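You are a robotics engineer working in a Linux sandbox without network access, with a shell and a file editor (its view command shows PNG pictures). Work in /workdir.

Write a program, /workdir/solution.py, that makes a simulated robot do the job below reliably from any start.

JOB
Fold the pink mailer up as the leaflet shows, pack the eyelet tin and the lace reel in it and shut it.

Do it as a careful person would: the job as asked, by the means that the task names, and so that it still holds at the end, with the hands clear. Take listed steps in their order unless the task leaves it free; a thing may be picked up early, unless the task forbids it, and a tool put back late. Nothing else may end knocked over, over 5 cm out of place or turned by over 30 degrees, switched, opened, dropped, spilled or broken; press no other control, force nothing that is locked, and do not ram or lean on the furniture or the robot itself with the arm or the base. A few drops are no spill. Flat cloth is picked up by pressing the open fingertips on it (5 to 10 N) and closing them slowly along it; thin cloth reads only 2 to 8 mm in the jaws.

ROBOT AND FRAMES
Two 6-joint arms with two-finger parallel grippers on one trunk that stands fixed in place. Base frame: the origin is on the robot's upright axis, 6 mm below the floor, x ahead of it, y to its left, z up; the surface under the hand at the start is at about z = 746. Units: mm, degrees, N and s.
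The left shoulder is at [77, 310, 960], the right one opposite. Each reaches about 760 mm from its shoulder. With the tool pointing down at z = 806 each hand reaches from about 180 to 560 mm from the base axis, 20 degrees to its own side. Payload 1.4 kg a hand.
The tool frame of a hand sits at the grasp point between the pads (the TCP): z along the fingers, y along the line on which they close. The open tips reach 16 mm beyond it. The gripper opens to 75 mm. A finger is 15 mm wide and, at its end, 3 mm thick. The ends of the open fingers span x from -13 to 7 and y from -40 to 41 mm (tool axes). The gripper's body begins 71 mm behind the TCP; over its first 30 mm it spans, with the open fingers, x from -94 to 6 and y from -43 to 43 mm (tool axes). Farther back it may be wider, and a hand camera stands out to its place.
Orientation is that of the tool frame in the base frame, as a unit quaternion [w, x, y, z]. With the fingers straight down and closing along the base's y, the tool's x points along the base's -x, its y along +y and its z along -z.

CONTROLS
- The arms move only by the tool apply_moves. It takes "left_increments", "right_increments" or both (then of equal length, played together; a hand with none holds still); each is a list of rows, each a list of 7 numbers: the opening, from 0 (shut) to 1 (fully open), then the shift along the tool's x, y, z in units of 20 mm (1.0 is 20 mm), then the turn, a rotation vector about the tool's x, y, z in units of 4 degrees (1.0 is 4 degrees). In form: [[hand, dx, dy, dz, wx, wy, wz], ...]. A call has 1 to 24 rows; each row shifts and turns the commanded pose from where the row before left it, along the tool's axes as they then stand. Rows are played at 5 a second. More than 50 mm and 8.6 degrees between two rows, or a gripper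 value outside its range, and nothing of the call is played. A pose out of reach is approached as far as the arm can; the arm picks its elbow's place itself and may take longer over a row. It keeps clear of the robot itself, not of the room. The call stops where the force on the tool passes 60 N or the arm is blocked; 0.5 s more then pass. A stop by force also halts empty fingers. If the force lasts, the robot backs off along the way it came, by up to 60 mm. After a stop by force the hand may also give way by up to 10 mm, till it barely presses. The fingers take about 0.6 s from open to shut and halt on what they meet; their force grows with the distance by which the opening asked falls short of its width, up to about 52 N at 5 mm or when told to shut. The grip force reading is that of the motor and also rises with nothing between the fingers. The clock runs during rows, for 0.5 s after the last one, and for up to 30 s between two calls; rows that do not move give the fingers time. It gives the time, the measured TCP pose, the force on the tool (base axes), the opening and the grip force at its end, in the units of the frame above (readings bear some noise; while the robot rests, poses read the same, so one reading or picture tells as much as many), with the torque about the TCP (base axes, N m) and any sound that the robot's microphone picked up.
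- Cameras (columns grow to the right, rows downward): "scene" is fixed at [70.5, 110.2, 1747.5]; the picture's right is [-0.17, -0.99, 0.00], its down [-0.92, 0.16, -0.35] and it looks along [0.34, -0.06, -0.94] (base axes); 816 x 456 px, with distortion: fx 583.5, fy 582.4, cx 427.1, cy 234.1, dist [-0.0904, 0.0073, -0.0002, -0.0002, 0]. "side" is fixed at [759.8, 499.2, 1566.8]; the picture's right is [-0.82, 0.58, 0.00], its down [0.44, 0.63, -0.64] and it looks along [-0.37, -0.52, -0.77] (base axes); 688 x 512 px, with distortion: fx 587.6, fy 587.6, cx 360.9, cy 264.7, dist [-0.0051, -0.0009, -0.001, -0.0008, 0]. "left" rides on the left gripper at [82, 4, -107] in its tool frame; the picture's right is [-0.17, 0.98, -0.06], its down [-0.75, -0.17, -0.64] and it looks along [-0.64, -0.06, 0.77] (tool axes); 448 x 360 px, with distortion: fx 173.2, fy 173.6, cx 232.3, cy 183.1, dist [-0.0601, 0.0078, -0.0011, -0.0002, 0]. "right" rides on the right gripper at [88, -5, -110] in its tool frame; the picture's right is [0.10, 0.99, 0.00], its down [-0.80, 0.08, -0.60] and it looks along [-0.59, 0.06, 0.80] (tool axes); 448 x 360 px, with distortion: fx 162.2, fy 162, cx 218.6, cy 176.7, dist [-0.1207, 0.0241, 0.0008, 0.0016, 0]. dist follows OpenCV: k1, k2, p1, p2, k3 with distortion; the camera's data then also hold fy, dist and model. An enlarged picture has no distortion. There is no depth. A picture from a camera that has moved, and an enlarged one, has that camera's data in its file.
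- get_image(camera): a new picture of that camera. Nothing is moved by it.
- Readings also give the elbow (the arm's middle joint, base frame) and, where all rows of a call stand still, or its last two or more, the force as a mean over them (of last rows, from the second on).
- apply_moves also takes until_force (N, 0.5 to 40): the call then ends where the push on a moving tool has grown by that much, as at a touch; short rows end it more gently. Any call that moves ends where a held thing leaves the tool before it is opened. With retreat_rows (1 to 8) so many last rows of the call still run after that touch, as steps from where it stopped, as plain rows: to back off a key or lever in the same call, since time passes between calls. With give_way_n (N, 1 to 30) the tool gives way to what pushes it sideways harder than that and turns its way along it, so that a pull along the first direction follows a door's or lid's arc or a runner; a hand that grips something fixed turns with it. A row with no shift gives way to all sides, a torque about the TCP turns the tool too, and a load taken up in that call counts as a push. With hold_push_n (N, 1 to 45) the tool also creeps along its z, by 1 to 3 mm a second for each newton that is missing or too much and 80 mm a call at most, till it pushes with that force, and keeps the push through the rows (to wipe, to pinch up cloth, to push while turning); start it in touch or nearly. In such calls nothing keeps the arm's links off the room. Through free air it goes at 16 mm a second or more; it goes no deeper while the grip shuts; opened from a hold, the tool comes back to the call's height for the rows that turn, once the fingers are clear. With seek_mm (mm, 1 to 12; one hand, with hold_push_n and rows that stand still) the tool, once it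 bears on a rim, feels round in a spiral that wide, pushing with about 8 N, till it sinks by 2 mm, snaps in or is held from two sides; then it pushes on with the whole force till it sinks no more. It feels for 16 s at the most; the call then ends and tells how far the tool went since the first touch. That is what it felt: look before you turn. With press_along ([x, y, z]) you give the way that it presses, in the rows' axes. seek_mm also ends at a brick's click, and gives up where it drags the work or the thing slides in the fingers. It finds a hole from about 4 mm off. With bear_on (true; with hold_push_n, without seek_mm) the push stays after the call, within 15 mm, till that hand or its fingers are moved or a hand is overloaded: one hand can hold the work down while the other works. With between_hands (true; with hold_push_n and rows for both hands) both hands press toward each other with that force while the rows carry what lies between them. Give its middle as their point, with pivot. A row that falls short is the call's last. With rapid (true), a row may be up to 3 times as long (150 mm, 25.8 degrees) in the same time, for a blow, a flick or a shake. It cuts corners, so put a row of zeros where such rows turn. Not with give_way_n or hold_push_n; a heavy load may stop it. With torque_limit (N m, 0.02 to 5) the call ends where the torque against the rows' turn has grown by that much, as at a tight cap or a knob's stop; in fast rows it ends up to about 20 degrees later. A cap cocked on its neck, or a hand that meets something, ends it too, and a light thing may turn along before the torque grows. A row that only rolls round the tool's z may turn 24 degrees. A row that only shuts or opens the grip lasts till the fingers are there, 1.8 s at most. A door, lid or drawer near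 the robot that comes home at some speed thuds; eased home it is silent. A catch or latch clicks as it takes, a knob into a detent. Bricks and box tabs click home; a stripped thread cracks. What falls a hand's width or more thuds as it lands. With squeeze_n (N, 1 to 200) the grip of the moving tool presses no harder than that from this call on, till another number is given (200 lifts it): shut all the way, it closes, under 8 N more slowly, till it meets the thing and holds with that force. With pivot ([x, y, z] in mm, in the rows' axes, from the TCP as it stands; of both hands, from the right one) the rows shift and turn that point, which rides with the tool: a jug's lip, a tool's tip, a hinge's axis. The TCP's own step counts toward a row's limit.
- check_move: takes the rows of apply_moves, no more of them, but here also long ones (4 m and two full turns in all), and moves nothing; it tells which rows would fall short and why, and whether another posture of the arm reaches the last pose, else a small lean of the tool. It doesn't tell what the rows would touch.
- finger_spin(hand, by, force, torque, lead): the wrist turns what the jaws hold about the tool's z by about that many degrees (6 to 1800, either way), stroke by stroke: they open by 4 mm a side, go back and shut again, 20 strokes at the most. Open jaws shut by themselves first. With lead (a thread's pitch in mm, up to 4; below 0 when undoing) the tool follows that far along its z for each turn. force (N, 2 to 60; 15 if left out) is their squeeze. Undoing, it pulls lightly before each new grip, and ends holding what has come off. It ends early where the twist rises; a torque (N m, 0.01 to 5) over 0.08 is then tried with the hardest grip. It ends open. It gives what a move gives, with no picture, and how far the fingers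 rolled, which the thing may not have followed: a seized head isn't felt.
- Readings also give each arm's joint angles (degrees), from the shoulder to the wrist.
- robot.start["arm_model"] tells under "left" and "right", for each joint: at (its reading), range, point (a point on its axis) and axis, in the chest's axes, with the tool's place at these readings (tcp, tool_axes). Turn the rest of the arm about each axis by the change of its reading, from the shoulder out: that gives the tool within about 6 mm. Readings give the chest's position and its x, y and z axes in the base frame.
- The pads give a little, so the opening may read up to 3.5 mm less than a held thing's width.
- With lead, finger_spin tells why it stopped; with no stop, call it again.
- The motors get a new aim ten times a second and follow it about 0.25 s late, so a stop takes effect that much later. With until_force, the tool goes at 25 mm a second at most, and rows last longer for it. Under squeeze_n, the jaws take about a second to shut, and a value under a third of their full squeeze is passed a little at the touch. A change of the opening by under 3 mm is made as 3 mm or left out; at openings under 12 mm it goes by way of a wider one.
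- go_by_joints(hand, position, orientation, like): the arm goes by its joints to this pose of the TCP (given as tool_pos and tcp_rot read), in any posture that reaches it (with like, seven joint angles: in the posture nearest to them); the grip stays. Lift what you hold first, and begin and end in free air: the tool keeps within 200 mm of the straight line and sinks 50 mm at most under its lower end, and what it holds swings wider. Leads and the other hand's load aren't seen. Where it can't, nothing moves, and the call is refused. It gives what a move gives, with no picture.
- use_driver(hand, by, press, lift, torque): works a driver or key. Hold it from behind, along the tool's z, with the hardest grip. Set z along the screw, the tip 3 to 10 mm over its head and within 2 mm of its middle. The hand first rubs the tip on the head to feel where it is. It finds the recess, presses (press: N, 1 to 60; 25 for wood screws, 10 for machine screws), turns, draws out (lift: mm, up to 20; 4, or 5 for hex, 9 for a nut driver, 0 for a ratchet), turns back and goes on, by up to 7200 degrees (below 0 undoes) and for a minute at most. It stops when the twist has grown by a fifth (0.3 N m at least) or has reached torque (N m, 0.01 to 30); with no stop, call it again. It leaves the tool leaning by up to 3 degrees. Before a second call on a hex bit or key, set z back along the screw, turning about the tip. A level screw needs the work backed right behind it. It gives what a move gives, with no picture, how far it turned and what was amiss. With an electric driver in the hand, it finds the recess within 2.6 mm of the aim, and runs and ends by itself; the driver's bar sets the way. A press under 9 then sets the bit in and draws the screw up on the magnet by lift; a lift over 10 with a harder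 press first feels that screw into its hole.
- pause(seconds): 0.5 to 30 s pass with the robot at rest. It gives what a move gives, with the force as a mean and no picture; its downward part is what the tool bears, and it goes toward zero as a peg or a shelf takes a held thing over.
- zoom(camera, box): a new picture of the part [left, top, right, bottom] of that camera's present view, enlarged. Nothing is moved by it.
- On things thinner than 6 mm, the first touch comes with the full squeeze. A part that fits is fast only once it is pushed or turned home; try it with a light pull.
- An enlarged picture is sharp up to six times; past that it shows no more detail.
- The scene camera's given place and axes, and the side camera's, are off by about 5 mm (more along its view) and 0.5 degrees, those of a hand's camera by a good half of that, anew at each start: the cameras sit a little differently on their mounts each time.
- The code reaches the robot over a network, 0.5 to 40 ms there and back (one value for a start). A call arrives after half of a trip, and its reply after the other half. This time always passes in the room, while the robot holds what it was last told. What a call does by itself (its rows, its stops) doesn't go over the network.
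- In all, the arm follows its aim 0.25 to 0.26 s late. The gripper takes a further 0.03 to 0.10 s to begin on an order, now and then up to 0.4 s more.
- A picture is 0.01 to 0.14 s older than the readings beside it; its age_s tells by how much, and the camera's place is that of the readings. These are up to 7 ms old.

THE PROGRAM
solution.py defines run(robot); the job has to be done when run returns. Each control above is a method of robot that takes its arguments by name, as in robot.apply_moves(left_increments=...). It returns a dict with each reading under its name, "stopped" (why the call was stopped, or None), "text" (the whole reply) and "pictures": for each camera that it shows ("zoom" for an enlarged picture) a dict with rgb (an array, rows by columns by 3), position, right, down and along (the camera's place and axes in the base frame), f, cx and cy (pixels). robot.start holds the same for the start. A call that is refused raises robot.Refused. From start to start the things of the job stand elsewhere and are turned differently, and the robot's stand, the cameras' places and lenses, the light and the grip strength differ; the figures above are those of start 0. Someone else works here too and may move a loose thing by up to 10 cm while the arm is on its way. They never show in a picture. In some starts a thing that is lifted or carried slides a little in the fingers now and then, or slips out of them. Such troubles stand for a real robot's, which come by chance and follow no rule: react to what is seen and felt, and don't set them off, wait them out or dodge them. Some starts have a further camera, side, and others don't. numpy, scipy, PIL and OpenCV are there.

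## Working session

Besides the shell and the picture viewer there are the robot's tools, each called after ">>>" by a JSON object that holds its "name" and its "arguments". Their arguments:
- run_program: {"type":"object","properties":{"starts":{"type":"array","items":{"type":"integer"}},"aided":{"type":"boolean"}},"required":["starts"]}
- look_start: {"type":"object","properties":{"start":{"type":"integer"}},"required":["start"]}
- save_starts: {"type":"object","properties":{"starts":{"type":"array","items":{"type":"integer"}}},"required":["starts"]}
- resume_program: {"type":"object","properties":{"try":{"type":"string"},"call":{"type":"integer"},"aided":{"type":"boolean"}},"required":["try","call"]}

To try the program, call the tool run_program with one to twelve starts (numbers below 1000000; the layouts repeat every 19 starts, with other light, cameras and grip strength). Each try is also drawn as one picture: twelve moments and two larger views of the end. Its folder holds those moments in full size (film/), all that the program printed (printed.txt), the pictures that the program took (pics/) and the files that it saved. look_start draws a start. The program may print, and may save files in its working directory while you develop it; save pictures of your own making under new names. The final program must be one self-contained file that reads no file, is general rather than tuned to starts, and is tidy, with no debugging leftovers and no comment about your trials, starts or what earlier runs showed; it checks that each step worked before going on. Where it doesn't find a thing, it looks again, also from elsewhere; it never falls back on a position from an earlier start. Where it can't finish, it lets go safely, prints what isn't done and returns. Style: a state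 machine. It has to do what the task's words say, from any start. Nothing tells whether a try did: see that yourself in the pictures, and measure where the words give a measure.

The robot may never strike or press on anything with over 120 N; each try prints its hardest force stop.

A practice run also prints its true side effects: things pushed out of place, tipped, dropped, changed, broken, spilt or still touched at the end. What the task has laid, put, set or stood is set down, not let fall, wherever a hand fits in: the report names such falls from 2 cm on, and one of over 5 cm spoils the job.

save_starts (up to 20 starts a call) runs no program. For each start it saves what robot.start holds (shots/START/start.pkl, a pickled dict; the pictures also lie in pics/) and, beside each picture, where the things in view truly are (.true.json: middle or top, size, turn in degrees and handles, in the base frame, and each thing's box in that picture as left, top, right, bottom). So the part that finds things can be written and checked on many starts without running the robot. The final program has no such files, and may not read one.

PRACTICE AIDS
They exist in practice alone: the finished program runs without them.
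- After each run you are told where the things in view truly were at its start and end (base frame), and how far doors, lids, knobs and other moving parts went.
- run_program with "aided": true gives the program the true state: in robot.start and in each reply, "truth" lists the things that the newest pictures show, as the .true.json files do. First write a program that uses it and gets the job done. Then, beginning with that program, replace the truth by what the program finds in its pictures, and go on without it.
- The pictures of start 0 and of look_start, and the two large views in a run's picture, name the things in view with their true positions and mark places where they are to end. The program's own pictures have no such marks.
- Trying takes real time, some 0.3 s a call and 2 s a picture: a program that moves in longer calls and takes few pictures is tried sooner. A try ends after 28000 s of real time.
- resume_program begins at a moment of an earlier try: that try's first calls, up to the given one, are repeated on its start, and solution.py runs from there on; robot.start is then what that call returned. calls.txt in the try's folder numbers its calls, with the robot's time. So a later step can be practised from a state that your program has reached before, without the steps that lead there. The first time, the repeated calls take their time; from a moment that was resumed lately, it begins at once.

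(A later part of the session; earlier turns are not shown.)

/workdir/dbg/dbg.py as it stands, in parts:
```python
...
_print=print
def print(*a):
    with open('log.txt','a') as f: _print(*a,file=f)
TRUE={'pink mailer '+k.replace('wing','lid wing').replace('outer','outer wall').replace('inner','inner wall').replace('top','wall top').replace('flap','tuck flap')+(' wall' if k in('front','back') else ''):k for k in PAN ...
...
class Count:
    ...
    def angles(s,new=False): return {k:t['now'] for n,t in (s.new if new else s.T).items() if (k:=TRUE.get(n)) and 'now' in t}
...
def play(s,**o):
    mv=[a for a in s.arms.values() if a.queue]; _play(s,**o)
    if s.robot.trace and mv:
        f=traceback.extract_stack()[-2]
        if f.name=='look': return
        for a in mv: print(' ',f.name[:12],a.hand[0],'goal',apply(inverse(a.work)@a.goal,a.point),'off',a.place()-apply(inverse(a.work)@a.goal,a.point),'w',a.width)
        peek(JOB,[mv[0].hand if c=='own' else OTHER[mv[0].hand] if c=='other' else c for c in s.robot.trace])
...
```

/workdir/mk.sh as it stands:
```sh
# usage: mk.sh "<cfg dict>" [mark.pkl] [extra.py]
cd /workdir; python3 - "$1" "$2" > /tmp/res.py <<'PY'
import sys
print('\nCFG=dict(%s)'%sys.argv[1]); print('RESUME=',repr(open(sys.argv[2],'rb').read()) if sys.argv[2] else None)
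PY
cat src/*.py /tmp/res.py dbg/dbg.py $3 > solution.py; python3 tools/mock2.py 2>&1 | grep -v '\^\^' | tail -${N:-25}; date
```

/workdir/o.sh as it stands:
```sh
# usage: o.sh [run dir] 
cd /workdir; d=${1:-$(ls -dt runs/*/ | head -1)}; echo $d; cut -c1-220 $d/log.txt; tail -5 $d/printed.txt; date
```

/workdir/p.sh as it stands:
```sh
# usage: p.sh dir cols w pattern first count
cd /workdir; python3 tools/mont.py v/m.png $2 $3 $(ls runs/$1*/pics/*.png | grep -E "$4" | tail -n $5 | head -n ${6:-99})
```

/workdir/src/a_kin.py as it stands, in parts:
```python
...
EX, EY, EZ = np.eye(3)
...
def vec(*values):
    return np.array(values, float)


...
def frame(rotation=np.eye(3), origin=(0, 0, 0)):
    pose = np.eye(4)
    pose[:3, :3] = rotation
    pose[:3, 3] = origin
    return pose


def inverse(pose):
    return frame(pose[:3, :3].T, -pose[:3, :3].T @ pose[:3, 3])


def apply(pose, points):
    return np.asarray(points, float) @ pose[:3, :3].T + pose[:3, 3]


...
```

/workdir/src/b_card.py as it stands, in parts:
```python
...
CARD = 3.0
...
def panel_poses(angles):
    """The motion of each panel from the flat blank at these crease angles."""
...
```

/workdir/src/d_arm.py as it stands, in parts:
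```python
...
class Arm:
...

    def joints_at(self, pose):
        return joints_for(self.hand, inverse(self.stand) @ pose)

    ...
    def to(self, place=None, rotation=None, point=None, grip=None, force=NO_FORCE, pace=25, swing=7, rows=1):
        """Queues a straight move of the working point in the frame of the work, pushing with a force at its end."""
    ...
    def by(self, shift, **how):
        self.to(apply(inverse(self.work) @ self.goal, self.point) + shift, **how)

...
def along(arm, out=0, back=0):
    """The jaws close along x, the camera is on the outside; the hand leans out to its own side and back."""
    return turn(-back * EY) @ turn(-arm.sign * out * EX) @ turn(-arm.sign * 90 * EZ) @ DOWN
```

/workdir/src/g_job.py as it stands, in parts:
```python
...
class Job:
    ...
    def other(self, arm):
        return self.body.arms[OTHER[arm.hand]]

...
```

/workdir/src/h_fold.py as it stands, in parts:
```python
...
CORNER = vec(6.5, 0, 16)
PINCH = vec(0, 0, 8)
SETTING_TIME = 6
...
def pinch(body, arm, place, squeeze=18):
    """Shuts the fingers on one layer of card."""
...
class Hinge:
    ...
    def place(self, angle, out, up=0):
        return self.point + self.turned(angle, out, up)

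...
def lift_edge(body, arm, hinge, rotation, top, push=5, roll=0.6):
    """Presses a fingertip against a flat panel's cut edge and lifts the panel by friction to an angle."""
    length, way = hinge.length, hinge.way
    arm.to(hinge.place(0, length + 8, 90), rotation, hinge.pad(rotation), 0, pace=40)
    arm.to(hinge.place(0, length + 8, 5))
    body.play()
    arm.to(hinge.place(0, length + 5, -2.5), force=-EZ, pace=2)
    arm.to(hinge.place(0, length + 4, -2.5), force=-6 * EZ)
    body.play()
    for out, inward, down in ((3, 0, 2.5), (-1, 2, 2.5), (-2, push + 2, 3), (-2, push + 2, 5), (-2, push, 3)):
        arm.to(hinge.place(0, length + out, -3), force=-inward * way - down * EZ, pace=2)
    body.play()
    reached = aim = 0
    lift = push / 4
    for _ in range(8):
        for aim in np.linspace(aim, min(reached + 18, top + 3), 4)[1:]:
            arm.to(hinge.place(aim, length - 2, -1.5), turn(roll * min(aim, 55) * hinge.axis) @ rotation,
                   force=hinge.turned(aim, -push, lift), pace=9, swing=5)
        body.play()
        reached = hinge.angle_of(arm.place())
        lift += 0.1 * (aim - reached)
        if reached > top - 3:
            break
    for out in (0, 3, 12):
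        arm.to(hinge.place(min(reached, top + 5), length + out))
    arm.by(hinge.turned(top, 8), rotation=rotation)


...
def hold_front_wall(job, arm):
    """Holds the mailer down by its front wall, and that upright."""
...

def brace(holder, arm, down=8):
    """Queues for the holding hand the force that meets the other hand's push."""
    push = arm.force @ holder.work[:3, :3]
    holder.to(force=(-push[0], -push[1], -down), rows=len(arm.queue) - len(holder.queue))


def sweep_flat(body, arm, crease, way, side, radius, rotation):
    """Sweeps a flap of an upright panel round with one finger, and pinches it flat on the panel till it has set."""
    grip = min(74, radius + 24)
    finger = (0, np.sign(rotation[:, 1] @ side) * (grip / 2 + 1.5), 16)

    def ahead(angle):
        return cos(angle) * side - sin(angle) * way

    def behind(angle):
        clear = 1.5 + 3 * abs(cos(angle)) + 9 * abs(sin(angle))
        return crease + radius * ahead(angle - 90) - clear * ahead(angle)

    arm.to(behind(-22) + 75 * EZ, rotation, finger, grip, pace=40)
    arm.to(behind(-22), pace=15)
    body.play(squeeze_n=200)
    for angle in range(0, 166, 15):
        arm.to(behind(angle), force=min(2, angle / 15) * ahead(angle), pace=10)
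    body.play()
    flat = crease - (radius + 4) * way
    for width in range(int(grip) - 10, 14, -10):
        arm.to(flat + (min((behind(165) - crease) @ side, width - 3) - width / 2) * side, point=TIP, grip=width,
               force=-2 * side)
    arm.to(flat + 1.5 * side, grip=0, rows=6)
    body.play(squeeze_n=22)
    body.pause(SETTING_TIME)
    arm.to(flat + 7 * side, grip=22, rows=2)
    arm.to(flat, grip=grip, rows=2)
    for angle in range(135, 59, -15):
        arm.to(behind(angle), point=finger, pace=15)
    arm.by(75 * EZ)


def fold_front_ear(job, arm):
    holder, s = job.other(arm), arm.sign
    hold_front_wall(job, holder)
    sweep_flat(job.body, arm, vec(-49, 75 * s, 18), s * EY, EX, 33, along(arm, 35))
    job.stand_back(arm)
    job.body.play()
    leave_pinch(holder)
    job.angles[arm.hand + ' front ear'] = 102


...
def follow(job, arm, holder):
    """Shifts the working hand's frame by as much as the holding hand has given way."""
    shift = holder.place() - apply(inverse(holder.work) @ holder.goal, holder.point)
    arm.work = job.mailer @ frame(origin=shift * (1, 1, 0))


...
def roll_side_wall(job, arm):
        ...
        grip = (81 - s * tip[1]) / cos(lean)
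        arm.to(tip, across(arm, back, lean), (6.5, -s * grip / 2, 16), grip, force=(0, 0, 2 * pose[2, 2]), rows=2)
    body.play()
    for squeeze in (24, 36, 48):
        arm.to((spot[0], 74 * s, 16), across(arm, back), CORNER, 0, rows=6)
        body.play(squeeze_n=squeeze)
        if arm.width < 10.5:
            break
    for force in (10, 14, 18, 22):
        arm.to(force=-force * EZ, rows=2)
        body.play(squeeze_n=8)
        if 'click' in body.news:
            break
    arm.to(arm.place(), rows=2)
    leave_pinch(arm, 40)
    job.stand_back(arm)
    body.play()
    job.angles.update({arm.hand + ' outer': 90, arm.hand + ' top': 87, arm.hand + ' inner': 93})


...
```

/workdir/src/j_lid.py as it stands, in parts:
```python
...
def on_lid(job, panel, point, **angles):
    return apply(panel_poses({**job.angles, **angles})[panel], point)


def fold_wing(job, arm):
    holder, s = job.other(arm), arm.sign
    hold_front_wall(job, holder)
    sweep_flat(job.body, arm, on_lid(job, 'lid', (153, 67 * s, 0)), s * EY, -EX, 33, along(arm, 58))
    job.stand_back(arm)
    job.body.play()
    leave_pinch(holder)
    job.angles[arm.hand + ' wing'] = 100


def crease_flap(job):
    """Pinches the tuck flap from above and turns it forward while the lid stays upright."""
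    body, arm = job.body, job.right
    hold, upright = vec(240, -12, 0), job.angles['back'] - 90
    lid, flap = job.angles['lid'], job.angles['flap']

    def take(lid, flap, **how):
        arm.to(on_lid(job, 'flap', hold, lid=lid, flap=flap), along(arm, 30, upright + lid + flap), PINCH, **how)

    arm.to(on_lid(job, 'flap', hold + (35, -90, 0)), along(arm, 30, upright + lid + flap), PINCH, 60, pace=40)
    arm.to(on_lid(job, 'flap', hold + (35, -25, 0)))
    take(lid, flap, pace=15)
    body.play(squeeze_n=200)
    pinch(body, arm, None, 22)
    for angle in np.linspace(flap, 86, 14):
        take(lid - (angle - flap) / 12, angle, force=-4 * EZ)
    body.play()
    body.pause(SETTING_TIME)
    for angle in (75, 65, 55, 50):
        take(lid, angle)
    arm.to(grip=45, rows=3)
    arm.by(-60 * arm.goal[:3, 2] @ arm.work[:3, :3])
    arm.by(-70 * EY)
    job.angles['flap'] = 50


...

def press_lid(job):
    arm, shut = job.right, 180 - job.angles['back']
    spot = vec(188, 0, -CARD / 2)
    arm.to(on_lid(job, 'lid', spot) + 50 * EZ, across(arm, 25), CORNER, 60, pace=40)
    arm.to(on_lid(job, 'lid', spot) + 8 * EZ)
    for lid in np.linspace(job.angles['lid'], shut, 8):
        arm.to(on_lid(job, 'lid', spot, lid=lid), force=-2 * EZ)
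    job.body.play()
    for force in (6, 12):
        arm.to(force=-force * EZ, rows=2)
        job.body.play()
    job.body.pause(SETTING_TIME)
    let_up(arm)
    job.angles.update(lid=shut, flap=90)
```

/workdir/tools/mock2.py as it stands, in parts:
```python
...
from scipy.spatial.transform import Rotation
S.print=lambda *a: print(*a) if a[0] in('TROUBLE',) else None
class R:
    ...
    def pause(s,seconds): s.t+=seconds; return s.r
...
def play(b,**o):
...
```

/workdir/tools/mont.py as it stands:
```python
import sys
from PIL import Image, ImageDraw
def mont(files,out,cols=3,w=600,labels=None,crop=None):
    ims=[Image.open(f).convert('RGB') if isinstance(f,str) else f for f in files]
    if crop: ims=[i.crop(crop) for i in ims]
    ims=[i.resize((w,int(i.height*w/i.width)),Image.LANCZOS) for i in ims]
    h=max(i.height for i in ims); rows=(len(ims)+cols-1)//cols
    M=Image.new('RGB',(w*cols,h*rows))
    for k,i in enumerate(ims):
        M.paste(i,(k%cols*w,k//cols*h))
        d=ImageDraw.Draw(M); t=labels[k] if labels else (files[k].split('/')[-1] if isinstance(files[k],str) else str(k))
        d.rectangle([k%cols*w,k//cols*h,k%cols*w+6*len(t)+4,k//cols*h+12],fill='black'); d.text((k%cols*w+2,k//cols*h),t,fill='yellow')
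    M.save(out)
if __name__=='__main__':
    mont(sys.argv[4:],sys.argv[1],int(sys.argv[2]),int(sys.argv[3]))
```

```bash
cd /workdir && sh o.sh | sed -E 's/[lr][fb]e=(8[7-9]|9[0-2]) ?//g; s/[lr]o=(89|90) ?//g; s/[lr]t=8[56] ?//g; s/[lr]i=94 ?//g' | tail -110; sh p.sh 059 6 270 zoom 36 36
```

```text
runs/059_start0/
MARK 273 lock right t=457
  hold_front_w l goal [-48.3  40.   41. ] off [2.5 2.1 1.7] w 45.8
     ==  275 [0. 0. 0.] 0  front=91 back=87 ro=51
  pinch l goal [-48.3  40.   41. ] off [1.7 2.2 0.9] w 2.9
     ==  277 [2. 0. 0.] 0  front=91 back=87 ro=51
  hold_front_w l goal [-48.3  40.   41. ] off [ 1.2  2.9 -0.6] w 2.9
     ==  279 [2. 1. 0.] 0  front=91 back=87 ro=51
  roll_side_wa r goal [-12.  -22.6  61.8] off [0.5 3.5 0.6] w 74.6
     ==  281 [2. 1. 0.] 0  front=91 back=87 ro=87 rt=89 ri=5
  roll_side_wa r goal [-12.  -54.8  16.5] off [1.3 1.1 2.4] w 24.0
     ==  283 [2. 1. 0.] 0  front=91 back=88 rt=98 ri=62
  roll_side_wa r goal [-12. -74.  16.] off [1.8 0.2 2.6] w 9.0
     ==  285 [2. 1. 0.] 0  front=91 back=88 rt=71 ri=109
  TEXT 286 ['heard: click']
  roll_side_wa r goal [-12. -74.  16.] off [ 0.2 -0.  -0.1] w 9.3
     ==  287 [2. 1. 0.] 0  front=91 back=89 rt=80 ri=100
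  roll_side_wa r goal [  22.8 -229.7  130. ] off [-1.1  0.8 -2. ] w 40.3
     ==  289 [2. 1. 0.] 0  front=91 back=89 rt=80 ri=99
     == look 294 [2. 3. 0.] 0  rt=80
MARK 294 left wing t=487
  hold_front_w r goal [-48.2 -40.   41. ] off [ 0.7 -0.2  0.7] w 46.1
     ==  296 [0. 0. 0.] 0  front=91 back=89 rt=80 ri=99
  pinch r goal [-48.3 -40.   41. ] off [-0.4  0.5 -0.7] w 2.9
     ==  298 [0. 0. 0.] 0  front=91 back=89 rt=80 ri=99
  hold_front_w r goal [-48.3 -40.   41. ] off [-0.9 -0.9 -2.1] w 2.9
     ==  300 [0. 0. 0.] 0  front=91 back=89 rt=80 ri=99
  sweep_flat l goal [ 69.9  94.7 104. ] off [2.8 1.4 1. ] w 57.0
     ==  302 [0. 0. 0.] 0  front=91 back=89 rt=80 ri=99
  sweep_flat l goal [ 35.4  36.9 104. ] off [20.3  4.2  6.7] w 57.0
     ==  304 [ 0. -3.  0.] -1  front=91 back=91 lid=7 lw=9 rt=80 ri=99
  sweep_flat l goal [ 49.  30. 104.] off [12.2  5.7  4.1] w 0.0
     ==  306 [-1. -2.  0.] 0  front=91 back=91 lid=4 lw=5 rt=80 ri=99
  fold_wing l goal [ 15.2 230.2 130. ] off [ 2.   0.1 -0.1] w 57.0
     ==  310 [-3. -1.  0.] 1  front=91 back=91 lid=6 rt=80 ri=99
     == look 315 [-4. -2.  0.] 1  lw=3 rt=80 ri=99
MARK 315 right wing t=528
     == look 329 [-5. -2.  0.] -2  lw=3 rw=5 rt=80 ri=99
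MARK 329 flap t=567
  crease_flap r goal [ 29.3 -12.  189.6] off [ 1.3 -0.3  0.3] w 59.8
     ==  331 [0. 0. 0.] 0  front=91 back=91 lid=8 lw=3 rw=5 rt=80 ri=99
  pinch r goal [ 29.3 -12.  189.6] off [ 1.5 -0.5 -2.6] w 2.6
     ==  333 [0. 0. 0.] 0  front=91 back=91 lid=8 lw=3 rw=5 rt=80 ri=99
TROUBLE the right arm does not reach 24.0 2.6 [('crease_flap', 'take(lid - (angle - flap) / 12, angle, force=-4 * EZ)'), ('take', "arm.to(on_lid(job, 'flap', hold, lid=lid, flap=flap), along(arm, 30, upright + lid + flap
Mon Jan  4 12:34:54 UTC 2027
```

View /workdir/v/m.png

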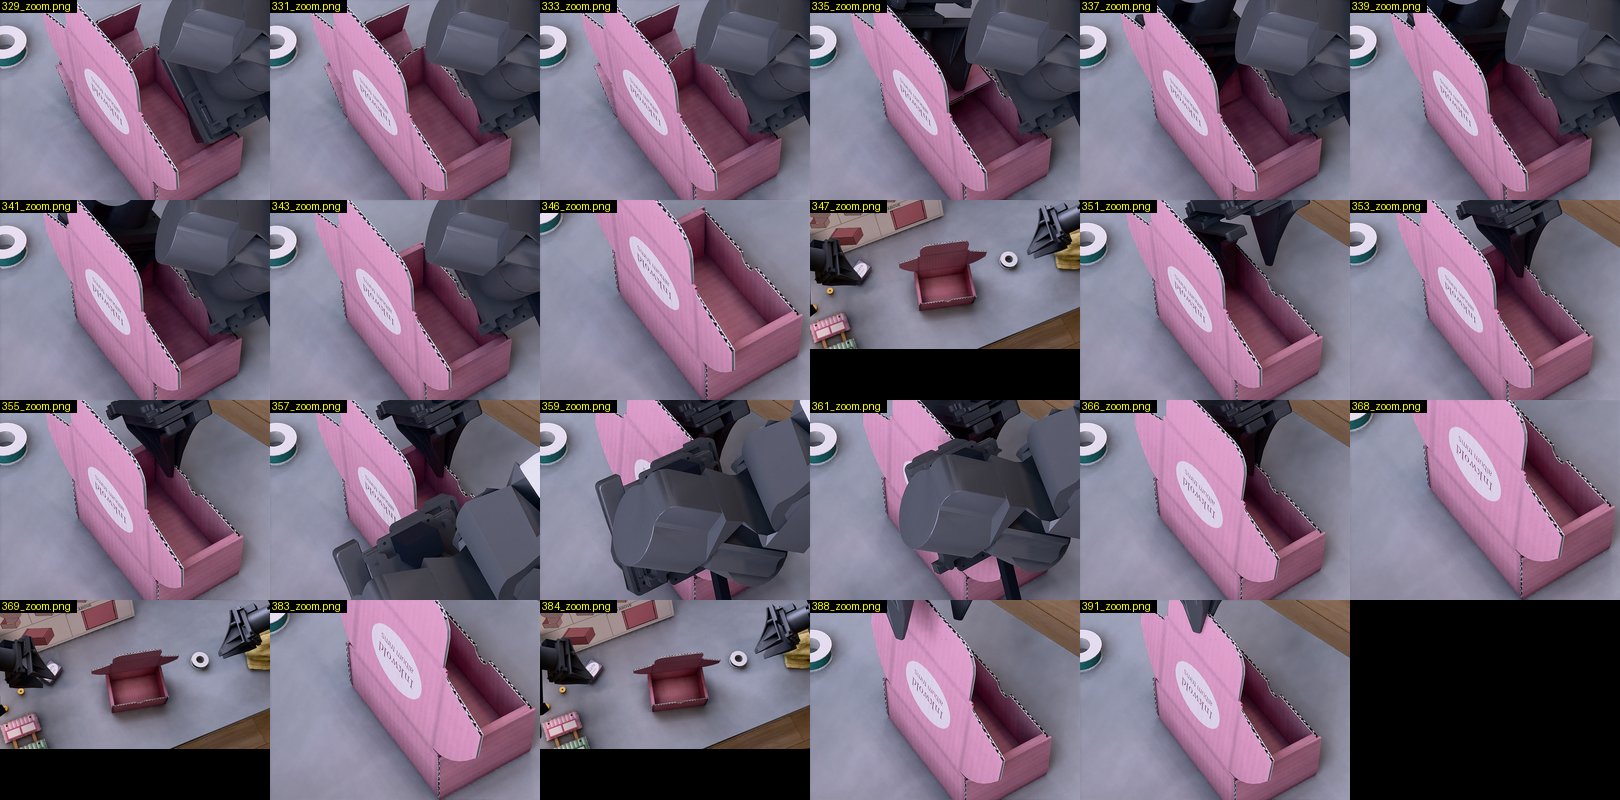

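```bash
cd /workdir && python3 - <<'E'
p='src/h_fold.py'; s=open(p).read()
s=s.replace("def sweep_flat(body, arm, crease,","def sweep_flat(job, arm, crease,")
s=s.replace('''    grip = min(74, radius + 24)
''','''    body, holder, grip = job.body, job.other(arm), min(74, radius + 24)
''')
s=s.replace('''* ahead(angle), pace=10)
''','''* ahead(angle), pace=10)
        brace(holder, arm)
''')
s=s.replace('''grip=0, rows=6)
    body.play(squeeze_n=22)''','''grip=0, rows=6)
    brace(holder, arm)
    body.play(squeeze_n=22)''')
s=s.replace("sweep_flat(job.body, arm,","sweep_flat(job, arm,")
s=s.replace("def brace(holder, arm, down=8):","def brace(holder, arm):").replace("-push[1], -down)","-push[1], holder.force[2])")
s=s.replace('''    for force in (10, 14, 18, 22):
        arm.to(force=-force * EZ, rows=2)
        body.play(squeeze_n=8)
        if 'click' in body.news:
            break
''','''    arm.to(force=-18 * EZ, rows=8)
    body.play(squeeze_n=8)
''')
open(p,'w').write(s)
p='src/j_lid.py'; s=open(p).read()
s=s.replace('''    hold_front_wall(job, holder)
    sweep_flat(job.body, arm,''','''    take_lid(job, holder, 'lid', vec(197, 44 * holder.sign, 0), 38)
    job.angles['lid'] = 90 - job.angles['back']
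    holder.to(on_lid(job, 'lid', (197, 44 * holder.sign, 0)), along(holder, 38), force=-3 * EZ, rows=3)
    sweep_flat(job, arm,''')
s=s.replace('''def fold_wing(''','''def take_lid(job, arm, panel, hold, out):
    """Pinches the standing lid, or its flap, from above."""
    rotation = along(arm, out, job.angles['back'] + job.angles['lid'] + job.angles['flap'] - 90)
    arm.to(on_lid(job, panel, (275, 130 * arm.sign, 0)), rotation, PINCH, 60, pace=40)
    arm.to(on_lid(job, panel, hold + (30, 22 * arm.sign, 0)))
    arm.to(on_lid(job, panel, hold), pace=15)
    job.body.play(squeeze_n=200)
    pinch(job.body, arm, None, 22)


def fold_wing(''')
a=s.index("    hold, upright ="); b=s.index("    body.play()\n    body.pause(SETTING_TIME)\n    for angle in (75")
s=s[:a]+'''    hold, upright = vec(240, -12, 0), 90 - job.angles['back']

    def take(lid, flap, **how):
        arm.to(on_lid(job, 'flap', hold, lid=upright + lid, flap=flap), along(arm, 30, lid + flap), **how)

    take_lid(job, arm, 'flap', hold, 30)
    for angle in np.linspace(job.angles['flap'], 88, 14):
        take(-angle / 11, angle, force=-4 * EZ)
'''+s[b:]
s=s.replace("        take(lid, angle)","        take(0, angle)").replace("job.angles['flap'] = 50","job.angles.update(lid=upright, flap=50)")
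open(p,'w').write(s)
E
cat > o.sh <<'E'
# usage: o.sh [run dir] 
cd /workdir; d=${1:-$(ls -dt runs/*/ | head -1)}; echo $d; cut -c1-220 $d/log.txt | sed -E 's/[lr][fb]e=(8[7-9]|9[0-2])\b ?//g; s/([lr]o|front|back)=(89|90|91)\b ?//g; s/[lr]t=8[0-7]\b [lr]i=9[3-9]\b ?//g; s/ +/ /g'; tail -5 $d/printed.txt; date
E
N=25 sh mk.sh "trace=['left wing','flap','tuck','shut'],cams=('side',),zoom=(140,(10,0,80))" runs/059_start0/mark_294.pkl | cut -c1-150
```

```text
left wing
  warn [('fold_wing', 1095), ('take_lid', 1090), ('pinch', 710)] {'r lid': 2, 'r flap': -1}
  warn [('fold_wing', 1098), ('sweep_flat', 957)] {'l left wing': -1}
  warn [('fold_wing', 1098), ('sweep_flat', 964)] {'l flap': 0, 'l lid': 0}
right wing
  warn [('fold_wing', 1095), ('take_lid', 1090), ('pinch', 710)] {'l lid': 2, 'l flap': -1}
  warn [('fold_wing', 1098), ('sweep_flat', 957)] {'r right wing': -1}
  warn [('fold_wing', 1098), ('sweep_flat', 964)] {'r flap': 0, 'r lid': 0}
flap
  warn [('crease_flap', 1113), ('take_lid', 1090), ('pinch', 710)] {'r flap': -1}
tuck
Traceback (most recent call last):
  File "/workdir/tools/mock2.py", line 35, in <module>
    r=R(); S.run(r); print('mock time',round(r.t))
  File "/workdir/solution.py", line 1277, in run
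    act(job)
  File "/workdir/solution.py", line 1144, in tuck_flap
    brace(holder, arm, 14)
TypeError: brace() takes 2 positional arguments but 3 were given
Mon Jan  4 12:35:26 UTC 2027
```

```bash
cd /workdir && sed -i 's/brace(holder, arm, 14)/brace(holder, arm)/' src/j_lid.py; N=7 sh mk.sh "trace=['left wing','flap','tuck','shut'],cams=('side',),zoom=(140,(10,0,80))" runs/059_start0/mark_294.pkl | cut -c1-150
```

```text
  warn [('crease_flap', 1113), ('take_lid', 1090), ('pinch', 710)] {'r flap': -1}
tuck
  warn [('tuck_flap', 1145)] {'r flap': -1}
shut
  warn [('press_lid', 1163)] {'r lid': -1, 'r flap': -1}
end
mock time 138
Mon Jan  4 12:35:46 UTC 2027
```

>>> {"name": "resume_program", "arguments": {"try": "059_start0", "call": 294, "aided": true}}

```text
start 0: the program ran to its end; ended at 594 s after 45 calls; force stops 0; side effects: none; picture: runs/060_start0/film.png
truly, at the start (base frame, mm): pink mailer middle [334.0, -16.0, 748.0], turned -101.0 degrees; eyelet tin middle [511.0, 215.0, 754.0], turned -42.0 degrees; pink mailer inside top [338.0, -17.0, 749.0], turned -101.0 degrees; lace reel middle [435.0, -224.0, 755.0], turned 5.0 degrees; spacer strip middle [227.0, 436.0, 759.0], turned 12.0 degrees; board rest middle [239.0, 494.0, 752.0], turned -6.0 degrees; spacer strip middle [240.0, 534.0, 759.0], turned -12.0 degrees; spacer strip middle [237.0, 389.0, 759.0], turned 12.0 degrees; pink mailer right inner wall middle [301.0, -189.0, 748.0], turned to -0.0 degrees (shut 90.0, open 0.0); pink mailer right wall top middle [307.0, -157.0, 748.0], turned to -0.0 degrees (shut 90.0, open 0.0); spacer strip middle [178.0, 485.0, 755.0], turned -26.0 degrees; pink mailer right back ear middle [393.0, -126.0, 748.0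], turned to 0.0 degrees (shut 90.0, open 0.0); pink mailer right outer wall middle [314.0, -124.0, 748.0], turned to -0.0 degrees (shut 90.0, open 0.0); book back board middle [359.0, 513.0, 769.0], turned -78.0 degrees; spacer strip middle [197.0, 577.0, 756.0], turned 12.0 degrees; pink mailer right lid wing middle [472.0, -134.0, 748.0], turned to 0.0 degrees (shut 90.0, open 0.0)
truly, at the end (base frame, mm): pink mailer middle [560.0, -11.0, 748.0], turned -90.0 degrees; eyelet tin middle [511.0, 215.0, 754.0], turned -42.0 degrees; pink mailer inside top [564.0, -11.0, 749.0], turned -90.0 degrees; lace reel middle [472.0, -232.0, 755.0], turned -6.0 degrees; thumb nut middle [466.0, 308.0, 752.0], turned 102.0 degrees; book page middle [356.0, 318.0, 760.0], turned -78.0 degrees; thumb nut middle [421.0, 359.0, 752.0], turned 143.0 degrees; board rest middle [316.0, 310.0, 751.0], turned -78.0 degrees; book page middle [276.0, 301.0, 760.0], turned -78.0 degrees; pink mailer left front ear middle [534.0, 64.0, 777.0], turned to 89.4 degrees (shut 90.0, open 0.0); pink mailer left wall top middle [561.0, 64.0, 809.0], turned to 85.5 degrees (shut 90.0, open 0.0); pink mailer left lid wing middle [595.0, 77.0, 854.0], turned to 12.6 degrees (shut 90.0, open 0.0); pink mailer right front ear middle [532.0, -86.0, 777.0], turned to 89.4 degrees (shut 90.0, open 0.0); pink mailer right wall top middle [560.0, -87.0, 809.0], turned to 89.1 degrees (shut 90.0, open 0.0); pink mailer left outer wall middle [561.0, 67.0, 779.0], turned to 89.6 degrees (shut 90.0, open 0.0); rose button middle [513.0, 399.0, 754.0], turned 75.0 degrees
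truly, parts that move: pink mailer right inner wall turns from 90 (shut) to 0 (open) degrees: -0 at the start, -0 to 108.9 on the way, 90.2 at the end; pink mailer right wall top turns from 90 (shut) to 0 (open) degrees: -0 at the start, -0 to 98.1 on the way, 89.1 at the end; pink mailer right back ear turns from 90 (shut) to 0 (open) degrees: 0 at the start, 0 to 91 on the way, 89.4 at the end; pink mailer right outer wall turns from 90 (shut) to 0 (open) degrees: -0 at the start, -0 to 89.9 on the way, 89.5 at the end; pink mailer right lid wing turns from 90 (shut) to 0 (open) degrees: 0 at the start, 0 to 23.5 on the way, 19.8 at the end; pink mailer left lid wing turns from 90 (shut) to 0 (open) degrees: 0.1 at the start, 0.1 to 14 on the way, 12.6 at the end; pink mailer left wall top turns from 90 (shut) to 0 (open) degrees: 85.5 at the start, 85.5 to 85.5 on the way, 85.5 at the end; pink mailer left outer wall turns from 90 (shut) to 0 (open) degrees: 89.5 at the start, 89.5 to 89.6 on the way, 89.6 at the end
```

```bash
cd /workdir && sh o.sh | tail -110; sh p.sh 060 6 270 zoom 36 36
```

```text
runs/060_start0/
MARK 294 left wing t=488
 take_lid r goal [ 51.3 -44. 148. ] off [ 0.9 -1.4 -0.2] w 60.2
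 == 296 [0. 0. 0.] 0 lt=86 
 pinch r goal [ 51.3 -44. 148. ] off [ 0.7 -0.9 -2.8] w 2.6
 == 298 [0. 0. 0.] 0 lt=86 
 sweep_flat l goal [ 69.1 94.7 104. ] off [3.4 0.6 0.1] w 57.0
 sweep_flat r goal [ 49.6 -44. 148. ] off [ 1. -1.1 -2.6] w 2.2
 == 300 [0. 0. 0.] 0 
 sweep_flat l goal [ 34.6 36.9 104. ] off [20.9 8.4 3.4] w 57.0
 sweep_flat r goal [ 49.6 -44. 148. ] off [-10.7 -5. -2.9] w 2.2
 == 302 [-14. -5. 0.] 0 lid=-3 lw=14 
 sweep_flat l goal [ 48.1 30. 104. ] off [15. 11.8 1.9] w 0.0
 sweep_flat r goal [ 49.6 -44. 148. ] off [-8.6 -6.8 -2.8] w 2.6
 == 304 [-14. -6. 1.] 0 1 lw=14 
 fold_wing l goal [ 15.2 230.2 130. ] off [3.1 1.2 1.6] w 56.6
 == 308 [-13. -0. 0.] 1 lw=14 lt=86 
 == look 313 [-13. -0. 0.] 1 lw=14 lt=86 
MARK 313 right wing t=527
 == look 326 [-9. 3. 0.] -1 lw=14 rw=23 rt=80
MARK 326 flap t=566
 take_lid r goal [ 50.6 -12. 191. ] off [ 0.7 -1.3 1.8] w 59.8
 == 328 [0. 0. 0.] 0 lw=14 lt=86 rw=23 
 pinch r goal [ 50.6 -12. 191. ] off [ 0.6 -1.4 -1.2] w 2.6
 == 330 [0. 0. 0.] 0 lw=14 lt=86 rw=23 
 crease_flap r goal [ 27.9 -12. 161.6] off [ -3.5 -6.6 -24.6] w 2.6
 == 332 [194. -8. 48.] 0 70 lid=12 flap=-6 lw=13 lt=86 rw=20 rt=89 ri=90
 == look 339 [172. 9. 0.] 1 lw=13 lt=86 rt=89
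MARK 339 tuck t=593
TROUBLE the right arm does not reach 23.7 44.5 [('tuck_flap', 'arm.to(first + (10, 0, 20))'), ('joints_near', "raise Trouble(f'the {self.hand} arm does not reach')")]
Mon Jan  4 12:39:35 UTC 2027
```

View /workdir/v/m.png

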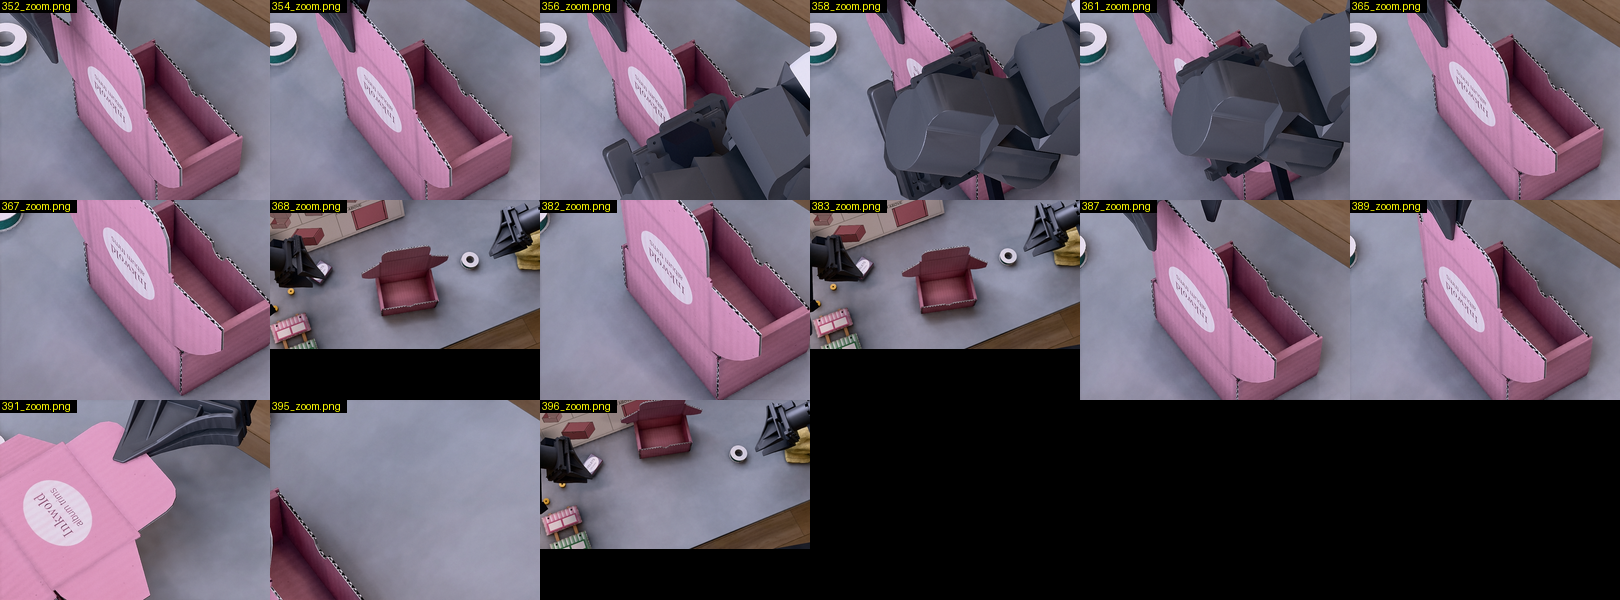

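```bash
cd /workdir
python3 - <<'E'
p='src/d_arm.py'; s=open(p).read()
s=s.replace('''    def joints_at(''','''    def lag(self):
        return apply(inverse(self.work) @ self.goal, self.point) - self.place()

    def joints_at(''')
open(p,'w').write(s)
p='src/h_fold.py'; s=open(p).read()
s=s.replace('''def sweep_flat(''','''def lead(job, arm, place, axes, force, **how):
    """Pushes held card to a place with a force given in the card's axes. Gives that force, corrected by the lag."""
    holder = job.other(arm)
    arm.to(place, force=axes @ force, pace=7, **how)
    brace(holder, arm)
    job.body.play()
    return np.clip(force + 0.05 * (arm.lag() - holder.lag() * (1, 1, 0)) @ axes, -8, 8)


def sweep_flat(''')
s=s.replace('''    for angle in range(0, 166, 15):
        arm.to(behind(angle), force=min(2, angle / 15) * ahead(angle), pace=10)
        brace(holder, arm)
    body.play()
''','''    arm.to(behind(0), pace=6)
    force = vec(0, 2)
    for angle in (15, 30, 45, 65, 85, 105, 125, 145, 160):
        force = lead(job, arm, behind(angle), np.column_stack([ahead(angle - 90), ahead(angle)]), force)
''').replace("behind(165)","behind(160)").replace("force=-2 * side)","force=-side)")
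s=s.replace("shift = holder.place() - apply(inverse(holder.work) @ holder.goal, holder.point)\n    arm.work = job.mailer @ frame(origin=shift * (1, 1, 0))","arm.work = job.mailer @ frame(origin=-holder.lag() * (1, 1, 0))")
open(p,'w').write(s)
p='src/j_lid.py'; s=open(p).read()
a=s.index("def crease_flap"); b=s.index("def press_lid")
s=s[:a]+'''def press_on_side_wall(arm):
    """Queues holding the tray down by the top of a side wall, clear of the lid's way."""
    s = arm.sign
    arm.to((-10, 110 * s, 95), along(arm, 55), CORNER, 56, pace=40)
    arm.to((-10, 76 * s, 70))
    arm.to((-10, 76 * s, 62.5), force=-EZ, pace=3)
    arm.to(force=(0, -s, -14), rows=3)


def leave_side_wall(arm):
    arm.to(rows=3)
    arm.by((0, 30 * arm.sign, 25))


def crease_flap(job):
    """Pinches the tuck flap from above and turns it forward while the lid stays upright."""
    body, arm, holder = job.body, job.right, job.left
    hold, upright = vec(240, -25, 0), 90 - job.angles['back']

    def take(lid, flap, **how):
        arm.to(on_lid(job, 'flap', hold, lid=upright + lid, flap=flap), along(arm, 30, lid + flap), **how)
        brace(holder, arm)

    press_on_side_wall(holder)
    body.play()
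    take_lid(job, arm, 'flap', hold, 30)
    for angle in np.linspace(job.angles['flap'], 88, 14):
        take(-angle / 11, angle, force=min(angle / 20, 1.2) * EX)
    body.play()
    body.pause(SETTING_TIME)
    for angle in (75, 65, 55, 50):
        take(0, angle)
    arm.to(grip=45, rows=3)
    arm.by(-60 * arm.goal[:3, 2] @ arm.work[:3, :3])
    arm.by(-70 * EY)
    body.play()
    leave_side_wall(holder)
    job.angles.update(lid=upright, flap=50)


def tuck_flap(job):
    """Leads the flap round with a fingertip, and the lid with it, until it is well inside the front wall."""
    body, arm, holder = job.body, job.right, job.left
    spot, lid, flap = vec(238, 25, -CARD / 2), job.angles['lid'], job.angles['flap']
    shut = 180 - job.angles['back']
    press_on_side_wall(holder)
    first = on_lid(job, 'flap', spot)
    arm.to(first + (0, -140, 40), along(arm, 40), (6.5, 0, 16), 0, pace=40)
    arm.to(first + (15, 0, 25))
    body.play()
    arm.to(first, pace=5)
    force = vec(0, 0, 3)
    for lid, flap in ((lid + 1, 65), (lid + 3, 82), (lid + 8, 98), (20, 105), (32, 109), (42, 112), (shut - 40, 113),
                      (shut - 34, 113), (shut - 28, 110), (shut - 22, 105)):
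        pose = panel_poses({**job.angles, 'lid': lid, 'flap': flap})['flap']
        force = lead(job, arm, apply(pose, spot), pose[:3, :3], force, rotation=along(arm, 40, lid / 3))
    body.pause(SETTING_TIME)
    arm.by((-12, 0, 6), pace=5)
    brace(holder, arm)
    arm.by((-10, -110, 70))
    body.play()
    leave_side_wall(holder)
    job.angles.update(lid=lid, flap=100)


'''+s[b:]
open(p,'w').write(s)
p='dbg/dbg.py'; s=open(p).read()
s=s.replace("""        for a in mv: print(' ',f.name[:12],a.hand[0],'goal',apply(inverse(a.work)@a.goal,a.point),'off',a.place()-apply(inverse(a.work)@a.goal,a.point),'w',a.width)""",
"""        fm=lambda v,k='%.0f':','.join(k%x for x in v)
        print(f.name[:8],*['%s %s off %s F %s w%.0f |'%(a.hand[0],fm(a.place()+a.lag()),fm(-a.lag()),fm(a.force@a.work[:3,:3],'%.1f'),a.width) for a in mv],end='')""").replace("def print(*a):","def print(*a,**k):").replace("_print(*a,file=f)","_print(*a,file=f,**k)")
open(p,'w').write(s)
E
sed -i 's/S.print=lambda \*a:/S.print=lambda *a,**k:/' tools/mock2.py
N=25 sh mk.sh "trace=['left wing','flap','tuck','shut'],cams=('side',),zoom=(140,(10,0,80))" runs/059_start0/mark_294.pkl | cut -c1-150
```

```text
left wing
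  warn [('fold_wing', 1106), ('take_lid', 1101), ('pinch', 713)] {'r lid': 2, 'r flap': -1}
  warn [('fold_wing', 1109), ('sweep_flat', 969), ('lead', 947)] {'l left wing': -1}
  warn [('fold_wing', 1109), ('sweep_flat', 976)] {'l flap': 0, 'l lid': 0}
right wing
  warn [('fold_wing', 1106), ('take_lid', 1101), ('pinch', 713)] {'l lid': 2, 'l flap': -1}
  warn [('fold_wing', 1109), ('sweep_flat', 969), ('lead', 947)] {'r right wing': -1}
  warn [('fold_wing', 1109), ('sweep_flat', 976)] {'r flap': 0, 'r lid': 0}
flap
  warn [('crease_flap', 1141), ('take_lid', 1101), ('pinch', 713)] {'r flap': -1}
tuck
  warn [('tuck_flap', 1171), ('lead', 947)] {'r flap': 1}
shut
  warn [('press_lid', 1188)] {'r lid': -1, 'r flap': -1}
end
mock time 155
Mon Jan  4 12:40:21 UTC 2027
```

>>> {"name": "resume_program", "arguments": {"try": "059_start0", "call": 294, "aided": true}}

```text
start 0: the program ran to its end; ended at 659 s after 114 calls; force stops 0; side effects: none; picture: runs/061_start0/film.png
truly, at the start (base frame, mm): pink mailer middle [334.0, -16.0, 748.0], turned -101.0 degrees; eyelet tin middle [511.0, 215.0, 754.0], turned -42.0 degrees; pink mailer inside top [338.0, -17.0, 749.0], turned -101.0 degrees; lace reel middle [435.0, -224.0, 755.0], turned 5.0 degrees; spacer strip middle [227.0, 436.0, 759.0], turned 12.0 degrees; board rest middle [239.0, 494.0, 752.0], turned -6.0 degrees; spacer strip middle [240.0, 534.0, 759.0], turned -12.0 degrees; spacer strip middle [237.0, 389.0, 759.0], turned 12.0 degrees; pink mailer right inner wall middle [301.0, -189.0, 748.0], turned to -0.0 degrees (shut 90.0, open 0.0); pink mailer right wall top middle [307.0, -157.0, 748.0], turned to -0.0 degrees (shut 90.0, open 0.0); spacer strip middle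 [178.0, 485.0, 755.0], turned -26.0 degrees; pink mailer right back ear middle [393.0, -126.0, 748.0], turned to 0.0 degrees (shut 90.0, open 0.0); pink mailer right outer wall middle [314.0, -124.0, 748.0], turned to -0.0 degrees (shut 90.0, open 0.0); book back board middle [359.0, 513.0, 769.0], turned -78.0 degrees; spacer strip middle [197.0, 577.0, 756.0], turned 12.0 degrees; pink mailer right lid wing middle [472.0, -134.0, 748.0], turned to 0.0 degrees (shut 90.0, open 0.0)
truly, at the end (base frame, mm): pink mailer middle [298.0, -15.0, 748.0], turned -98.0 degrees; eyelet tin middle [511.0, 215.0, 754.0], turned -42.0 degrees; pink mailer inside top [302.0, -15.0, 749.0], turned -98.0 degrees; lace reel middle [472.0, -232.0, 755.0], turned -6.0 degrees; thumb nut middle [466.0, 308.0, 752.0], turned 102.0 degrees; pink mailer left lid wing middle [351.0, 67.0, 856.0], turned to 11.6 degrees (shut 90.0, open 0.0); book page middle [356.0, 318.0, 760.0], turned -78.0 degrees; thumb nut middle [421.0, 359.0, 752.0], turned 143.0 degrees; board rest middle [316.0, 310.0, 751.0], turned -78.0 degrees; pink mailer left wall top middle [308.0, 60.0, 809.0], turned to 85.5 degrees (shut 90.0, open 0.0); book page middle [276.0, 301.0, 760.0], turned -78.0 degrees; pink mailer left outer wall middle [308.0, 63.0, 779.0], turned to 89.6 degrees (shut 90.0, open 0.0); pink mailer right lid wing middle [314.0, -80.0, 855.0], turned to 101.8 degrees (shut 90.0, open 0.0); yellow baby t-shirt middle [488.0, -456.0, 768.0], its own corners (two of the hem, then the upper outer ends) [[445.0, -546.0, 748.0], [491.0, -521.0, 768.0], [596.0, -514.0, 749.0], [432.0, -373.0, 747.0]], the middle of its top edge [579.0, -466.0, 754.0], 26% lying open; pink mailer left inner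 wall middle [307.0, 56.0, 780.0], turned to 93.8 degrees (shut 90.0, open 0.0); pink mailer right back ear middle [314.0, -93.0, 777.0], turned to 89.4 degrees (shut 90.0, open 0.0)
truly, parts that move: pink mailer right inner wall turns from 90 (shut) to 0 (open) degrees: -0 at the start, -0 to 99.1 on the way, 99 at the end; pink mailer right wall top turns from 90 (shut) to 0 (open) degrees: -0 at the start, -0 to 80.2 on the way, 80.2 at the end; pink mailer right back ear turns from 90 (shut) to 0 (open) degrees: 0 at the start, 0 to 89.4 on the way, 89.4 at the end; pink mailer right outer wall turns from 90 (shut) to 0 (open) degrees: -0 at the start, -0 to 89.6 on the way, 89.6 at the end; pink mailer right lid wing turns from 90 (shut) to 0 (open) degrees: 0 at the start, 0 to 172 on the way, 101.8 at the end; pink mailer left lid wing turns from 90 (shut) to 0 (open) degrees: 0.1 at the start, 0.1 to 38.3 on the way, 11.6 at the end; pink mailer left wall top turns from 90 (shut) to 0 (open) degrees: 85.5 at the start, 85.5 to 85.5 on the way, 85.5 at the end; pink mailer left outer wall turns from 90 (shut) to 0 (open) degrees: 89.6 at the start, 89.6 to 90.4 on the way, 89.6 at the end
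```

```bash
cd /workdir && sh o.sh | tail -110; sh p.sh 061 8 200 zoom 48 48
```

```text
runs/061_start0/
MARK 294 left wing t=488
take_lid r 51,-44,148 off 1,-1,0 F 0.0,0.0,0.0 w60 | == 296 [0. 0. 0.] 0 lt=86 
pinch r 51,-44,148 off 0,-1,-5 F 0.0,0.0,0.0 w3 | == 298 [-0. 1. 0.] 0 lt=86 
sweep_fl l 69,95,104 off 3,1,0 F 0.0,0.0,0.0 w57 | r 50,-44,148 off -0,-1,-5 F 0.0,0.0,-3.0 w2 | == 300 [0. 0. 0.] 0 
lead l 48,101,104 off -1,-2,1 F -1.9,-0.5,0.0 w57 | r 50,-44,148 off 2,-2,-5 F 1.9,0.5,-3.0 w2 | == 302 [0. 0. 0.] 0 lw=11 
lead l 41,100,104 off 2,-1,1 F -1.6,-1.0,0.0 w57 | r 50,-44,148 off 1,-1,-5 F 1.6,1.0,-3.0 w2 | == 304 [-1. -0. 0.] 1 lw=14 
lead l 33,97,104 off 5,0,1 F -1.3,-1.4,0.0 w57 | r 50,-44,148 off 0,-1,-5 F 1.3,1.4,-3.0 w2 | == 306 [-1. -0. 0.] 1 lw=20 
lead l 24,91,104 off 8,4,1 F -1.0,-1.9,0.0 w57 | r 50,-44,148 off -2,-1,-5 F 1.0,1.9,-3.0 w2 | == 308 [-5. -1. 0.] 1 lw=26 
lead l 18,81,104 off 14,7,0 F -0.7,-2.5,0.0 w57 | r 50,-44,148 off -5,-1,-5 F 0.7,2.5,-3.0 w2 | == 310 [-8. -1. 0.] 1 lw=30 
lead l 15,69,104 off 18,11,0 F -0.5,-3.3,0.0 w57 | r 50,-44,148 off -6,-1,-5 F 0.5,3.3,-3.0 w2 | == 312 [-9. -2. 0.] 1 lw=36 
lead l 17,57,104 off 20,13,1 F -0.2,-4.2,0.0 w57 | r 50,-44,148 off -7,-2,-5 F 0.2,4.2,-3.0 w2 | == 314 [-11. -3. 0.] 1 lid=-2 lw=38 
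lead l 23,45,104 off 22,8,4 F 0.2,-5.2,0.0 w57 | r 50,-44,148 off -11,-4,-5 F -0.2,5.2,-3.0 w2 | == 316 [-17. -5. 0.] 1 lid=-2 lw=18 
lead l 31,39,104 off 17,7,4 F 0.1,-6.0,0.0 w57 | r 50,-44,148 off -12,-3,-5 F -0.1,6.0,-3.0 w2 | == 318 [-18. -4. 0.] 1 1 lid=-2 lw=18 
sweep_fl l 48,30,104 off 16,14,3 F 0.0,0.0,0.0 w0 | r 50,-44,148 off -8,-4,-5 F 0.0,0.0,-3.0 w3 | == 320 [-12. -4. 0.] 1 1 lw=18 
fold_win l 15,230,130 off 2,-0,1 F 0.0,0.0,0.0 w57 | == 324 [-12. 1. 0.] 1 lid=-2 lw=18 lt=86 
 == look 329 [-12. 1. 0.] 1 lw=18 
MARK 329 right wing t=533
 == look 350 [ 3. -3. 0.] 0 lw=18 rw=102 
MARK 350 flap t=577
crease_f l -10,76,63 off -2,3,-3 F 0.0,-1.0,-14.0 w56 | == 352 [ 2. -1. 0.] -2 lw=17 rw=102 
take_lid r 47,-25,191 off 2,-1,-0 F 0.0,0.0,0.0 w60 | == 354 [ 2. -1. 0.] -2 lw=16 rw=102 
pinch r 47,-25,191 off 2,-2,-6 F 0.0,0.0,0.0 w3 | == 356 [ 3. -2. 0.] -1 lw=15 rw=102 
crease_f l -10,76,63 off -1,3,-5 F -1.2,0.0,-14.0 w56 | r 28,-25,162 off 3,-3,1 F 1.2,-0.0,0.0 w3 | == 358 [ 5. -2. 0.] 0 back=88 lid=-2 flap=83 lw=15 rw=102 
crease_f l -10,76,63 off -0,3,-5 F 0.0,0.0,-14.0 w56 | r -18,-125,212 off 1,0,-2 F 0.0,0.0,0.0 w45 | == 361 [ 4. -3. 0.] -1 flap=47 lw=12 rw=102 
 == look 366 [ 4. -5. 0.] -1 lw=12 rw=102 
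MARK 366 tuck t=610
tuck_fla l -10,76,63 off -2,6,-5 F 0.0,-1.0,-14.0 w56 | r 38,25,204 off 2,2,-1 F 0.0,0.0,0.0 w0 | == 368 [ 2. -1. 0.] -2 flap=47 lw=12 rw=102 
lead l -10,76,63 off -2,6,-5 F 1.1,-0.0,-14.0 w55 | r 15,25,170 off -0,-3,-6 F -1.1,0.0,-2.8 w0 | == 370 [ 2. -1. 0.] -2 lid=7 flap=64 lw=6 rw=102 
lead l -10,76,63 off -3,6,-5 F 0.3,-0.4,-14.0 w55 | r 9,25,160 off 4,-2,-1 F -0.3,0.4,-2.7 w0 | == 372 [ 2. -1. 0.] -2 lid=8 flap=75 lw=6 rw=102 
lead l -10,76,63 off -6,5,-6 F -0.3,-0.8,-14.0 w56 | r 2,25,147 off 9,-2,6 F 0.3,0.8,-2.8 w0 | == 374 [ 2. -1. 0.] -2 lid=9 flap=87 lw=6 rw=102 
lead l -10,76,63 off -6,5,-6 F -0.5,-1.2,-14.0 w56 | r -11,25,133 off 12,2,7 F 0.5,1.2,-3.0 w0 | == 376 [ 1. -1. 0.] -2 lid=10 flap=105 lw=3 rw=102 
lead l -10,76,63 off -6,5,-6 F -0.6,-1.4,-14.0 w56 | r -23,25,118 off -4,-3,-12 F 0.6,1.4,-3.3 w0 | == 378 [ 1. -1. 0.] -2 flap=61 lw=12 rw=102 
lead l -10,76,63 off -6,5,-6 F -1.1,-1.8,-14.0 w56 | r -31,25,103 off 3,-1,-4 F 1.1,1.8,-2.6 w0 | == 380 [ 1. -2. 0.] -2 lid=2 flap=66 lw=12 rw=102 
lead l -10,76,63 off -6,5,-6 F -1.0,-2.1,-14.0 w56 | r -35,25,92 off 5,3,-1 F 1.0,2.1,-2.2 w0 | == 382 [ 1. -2. 0.] -2 lid=4 flap=73 lw=12 rw=102 
lead l -10,76,63 off -6,4,-6 F -0.6,-2.1,-14.0 w56 | r -38,25,83 off 1,4,-1 F 0.6,2.1,-2.1 w0 | == 384 [ 0. -2. 0.] -3 flap=54 lw=12 rw=102 
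lead l -10,76,63 off -6,3,-6 F -0.4,-2.1,-14.0 w56 | r -41,25,74 off -1,3,-3 F 0.4,2.1,-2.1 w0 | == 386 [-1. -3. 0.] -4 flap=54 lw=12 rw=102 
lead l -10,76,63 off -6,2,-6 F -0.2,-2.1,-14.0 w55 | r -45,25,65 off -2,4,-3 F 0.2,2.1,-1.9 w0 | == 388 [-4. -4. 0.] -6 lw=12 rw=102 
tuck_fla l -10,76,63 off -6,2,-6 F 0.0,0.0,-14.0 w56 | r -67,-85,141 off 5,3,1 F 0.0,0.0,0.0 w0 | == 391 [-4. -5. 0.] -6 flap=54 lw=12 rw=102 
 == look 396 [-4. -3. 0.] -7 lw=12 rw=102 
MARK 396 shut t=641
press_li r -29,0,62 off 13,1,20 F 0.0,0.0,-2.0 w60 | == 398 [-100. 2. 0.] -1 flap=54 lw=12 rw=102 
press_li r -29,0,62 off 12,0,20 F 0.0,0.0,-6.0 w60 | == 400 [-100. 2. 0.] -1 flap=54 lw=12 rw=102 
press_li r -29,0,62 off 11,0,18 F 0.0,0.0,-12.0 w60 | == 402 [-100. 2. 0.] -1 flap=54 lw=12 rw=102 
 == look 408 [-104. 1. 0.] 0 lw=12 rw=102
MARK 408 end t=659
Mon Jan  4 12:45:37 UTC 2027
```

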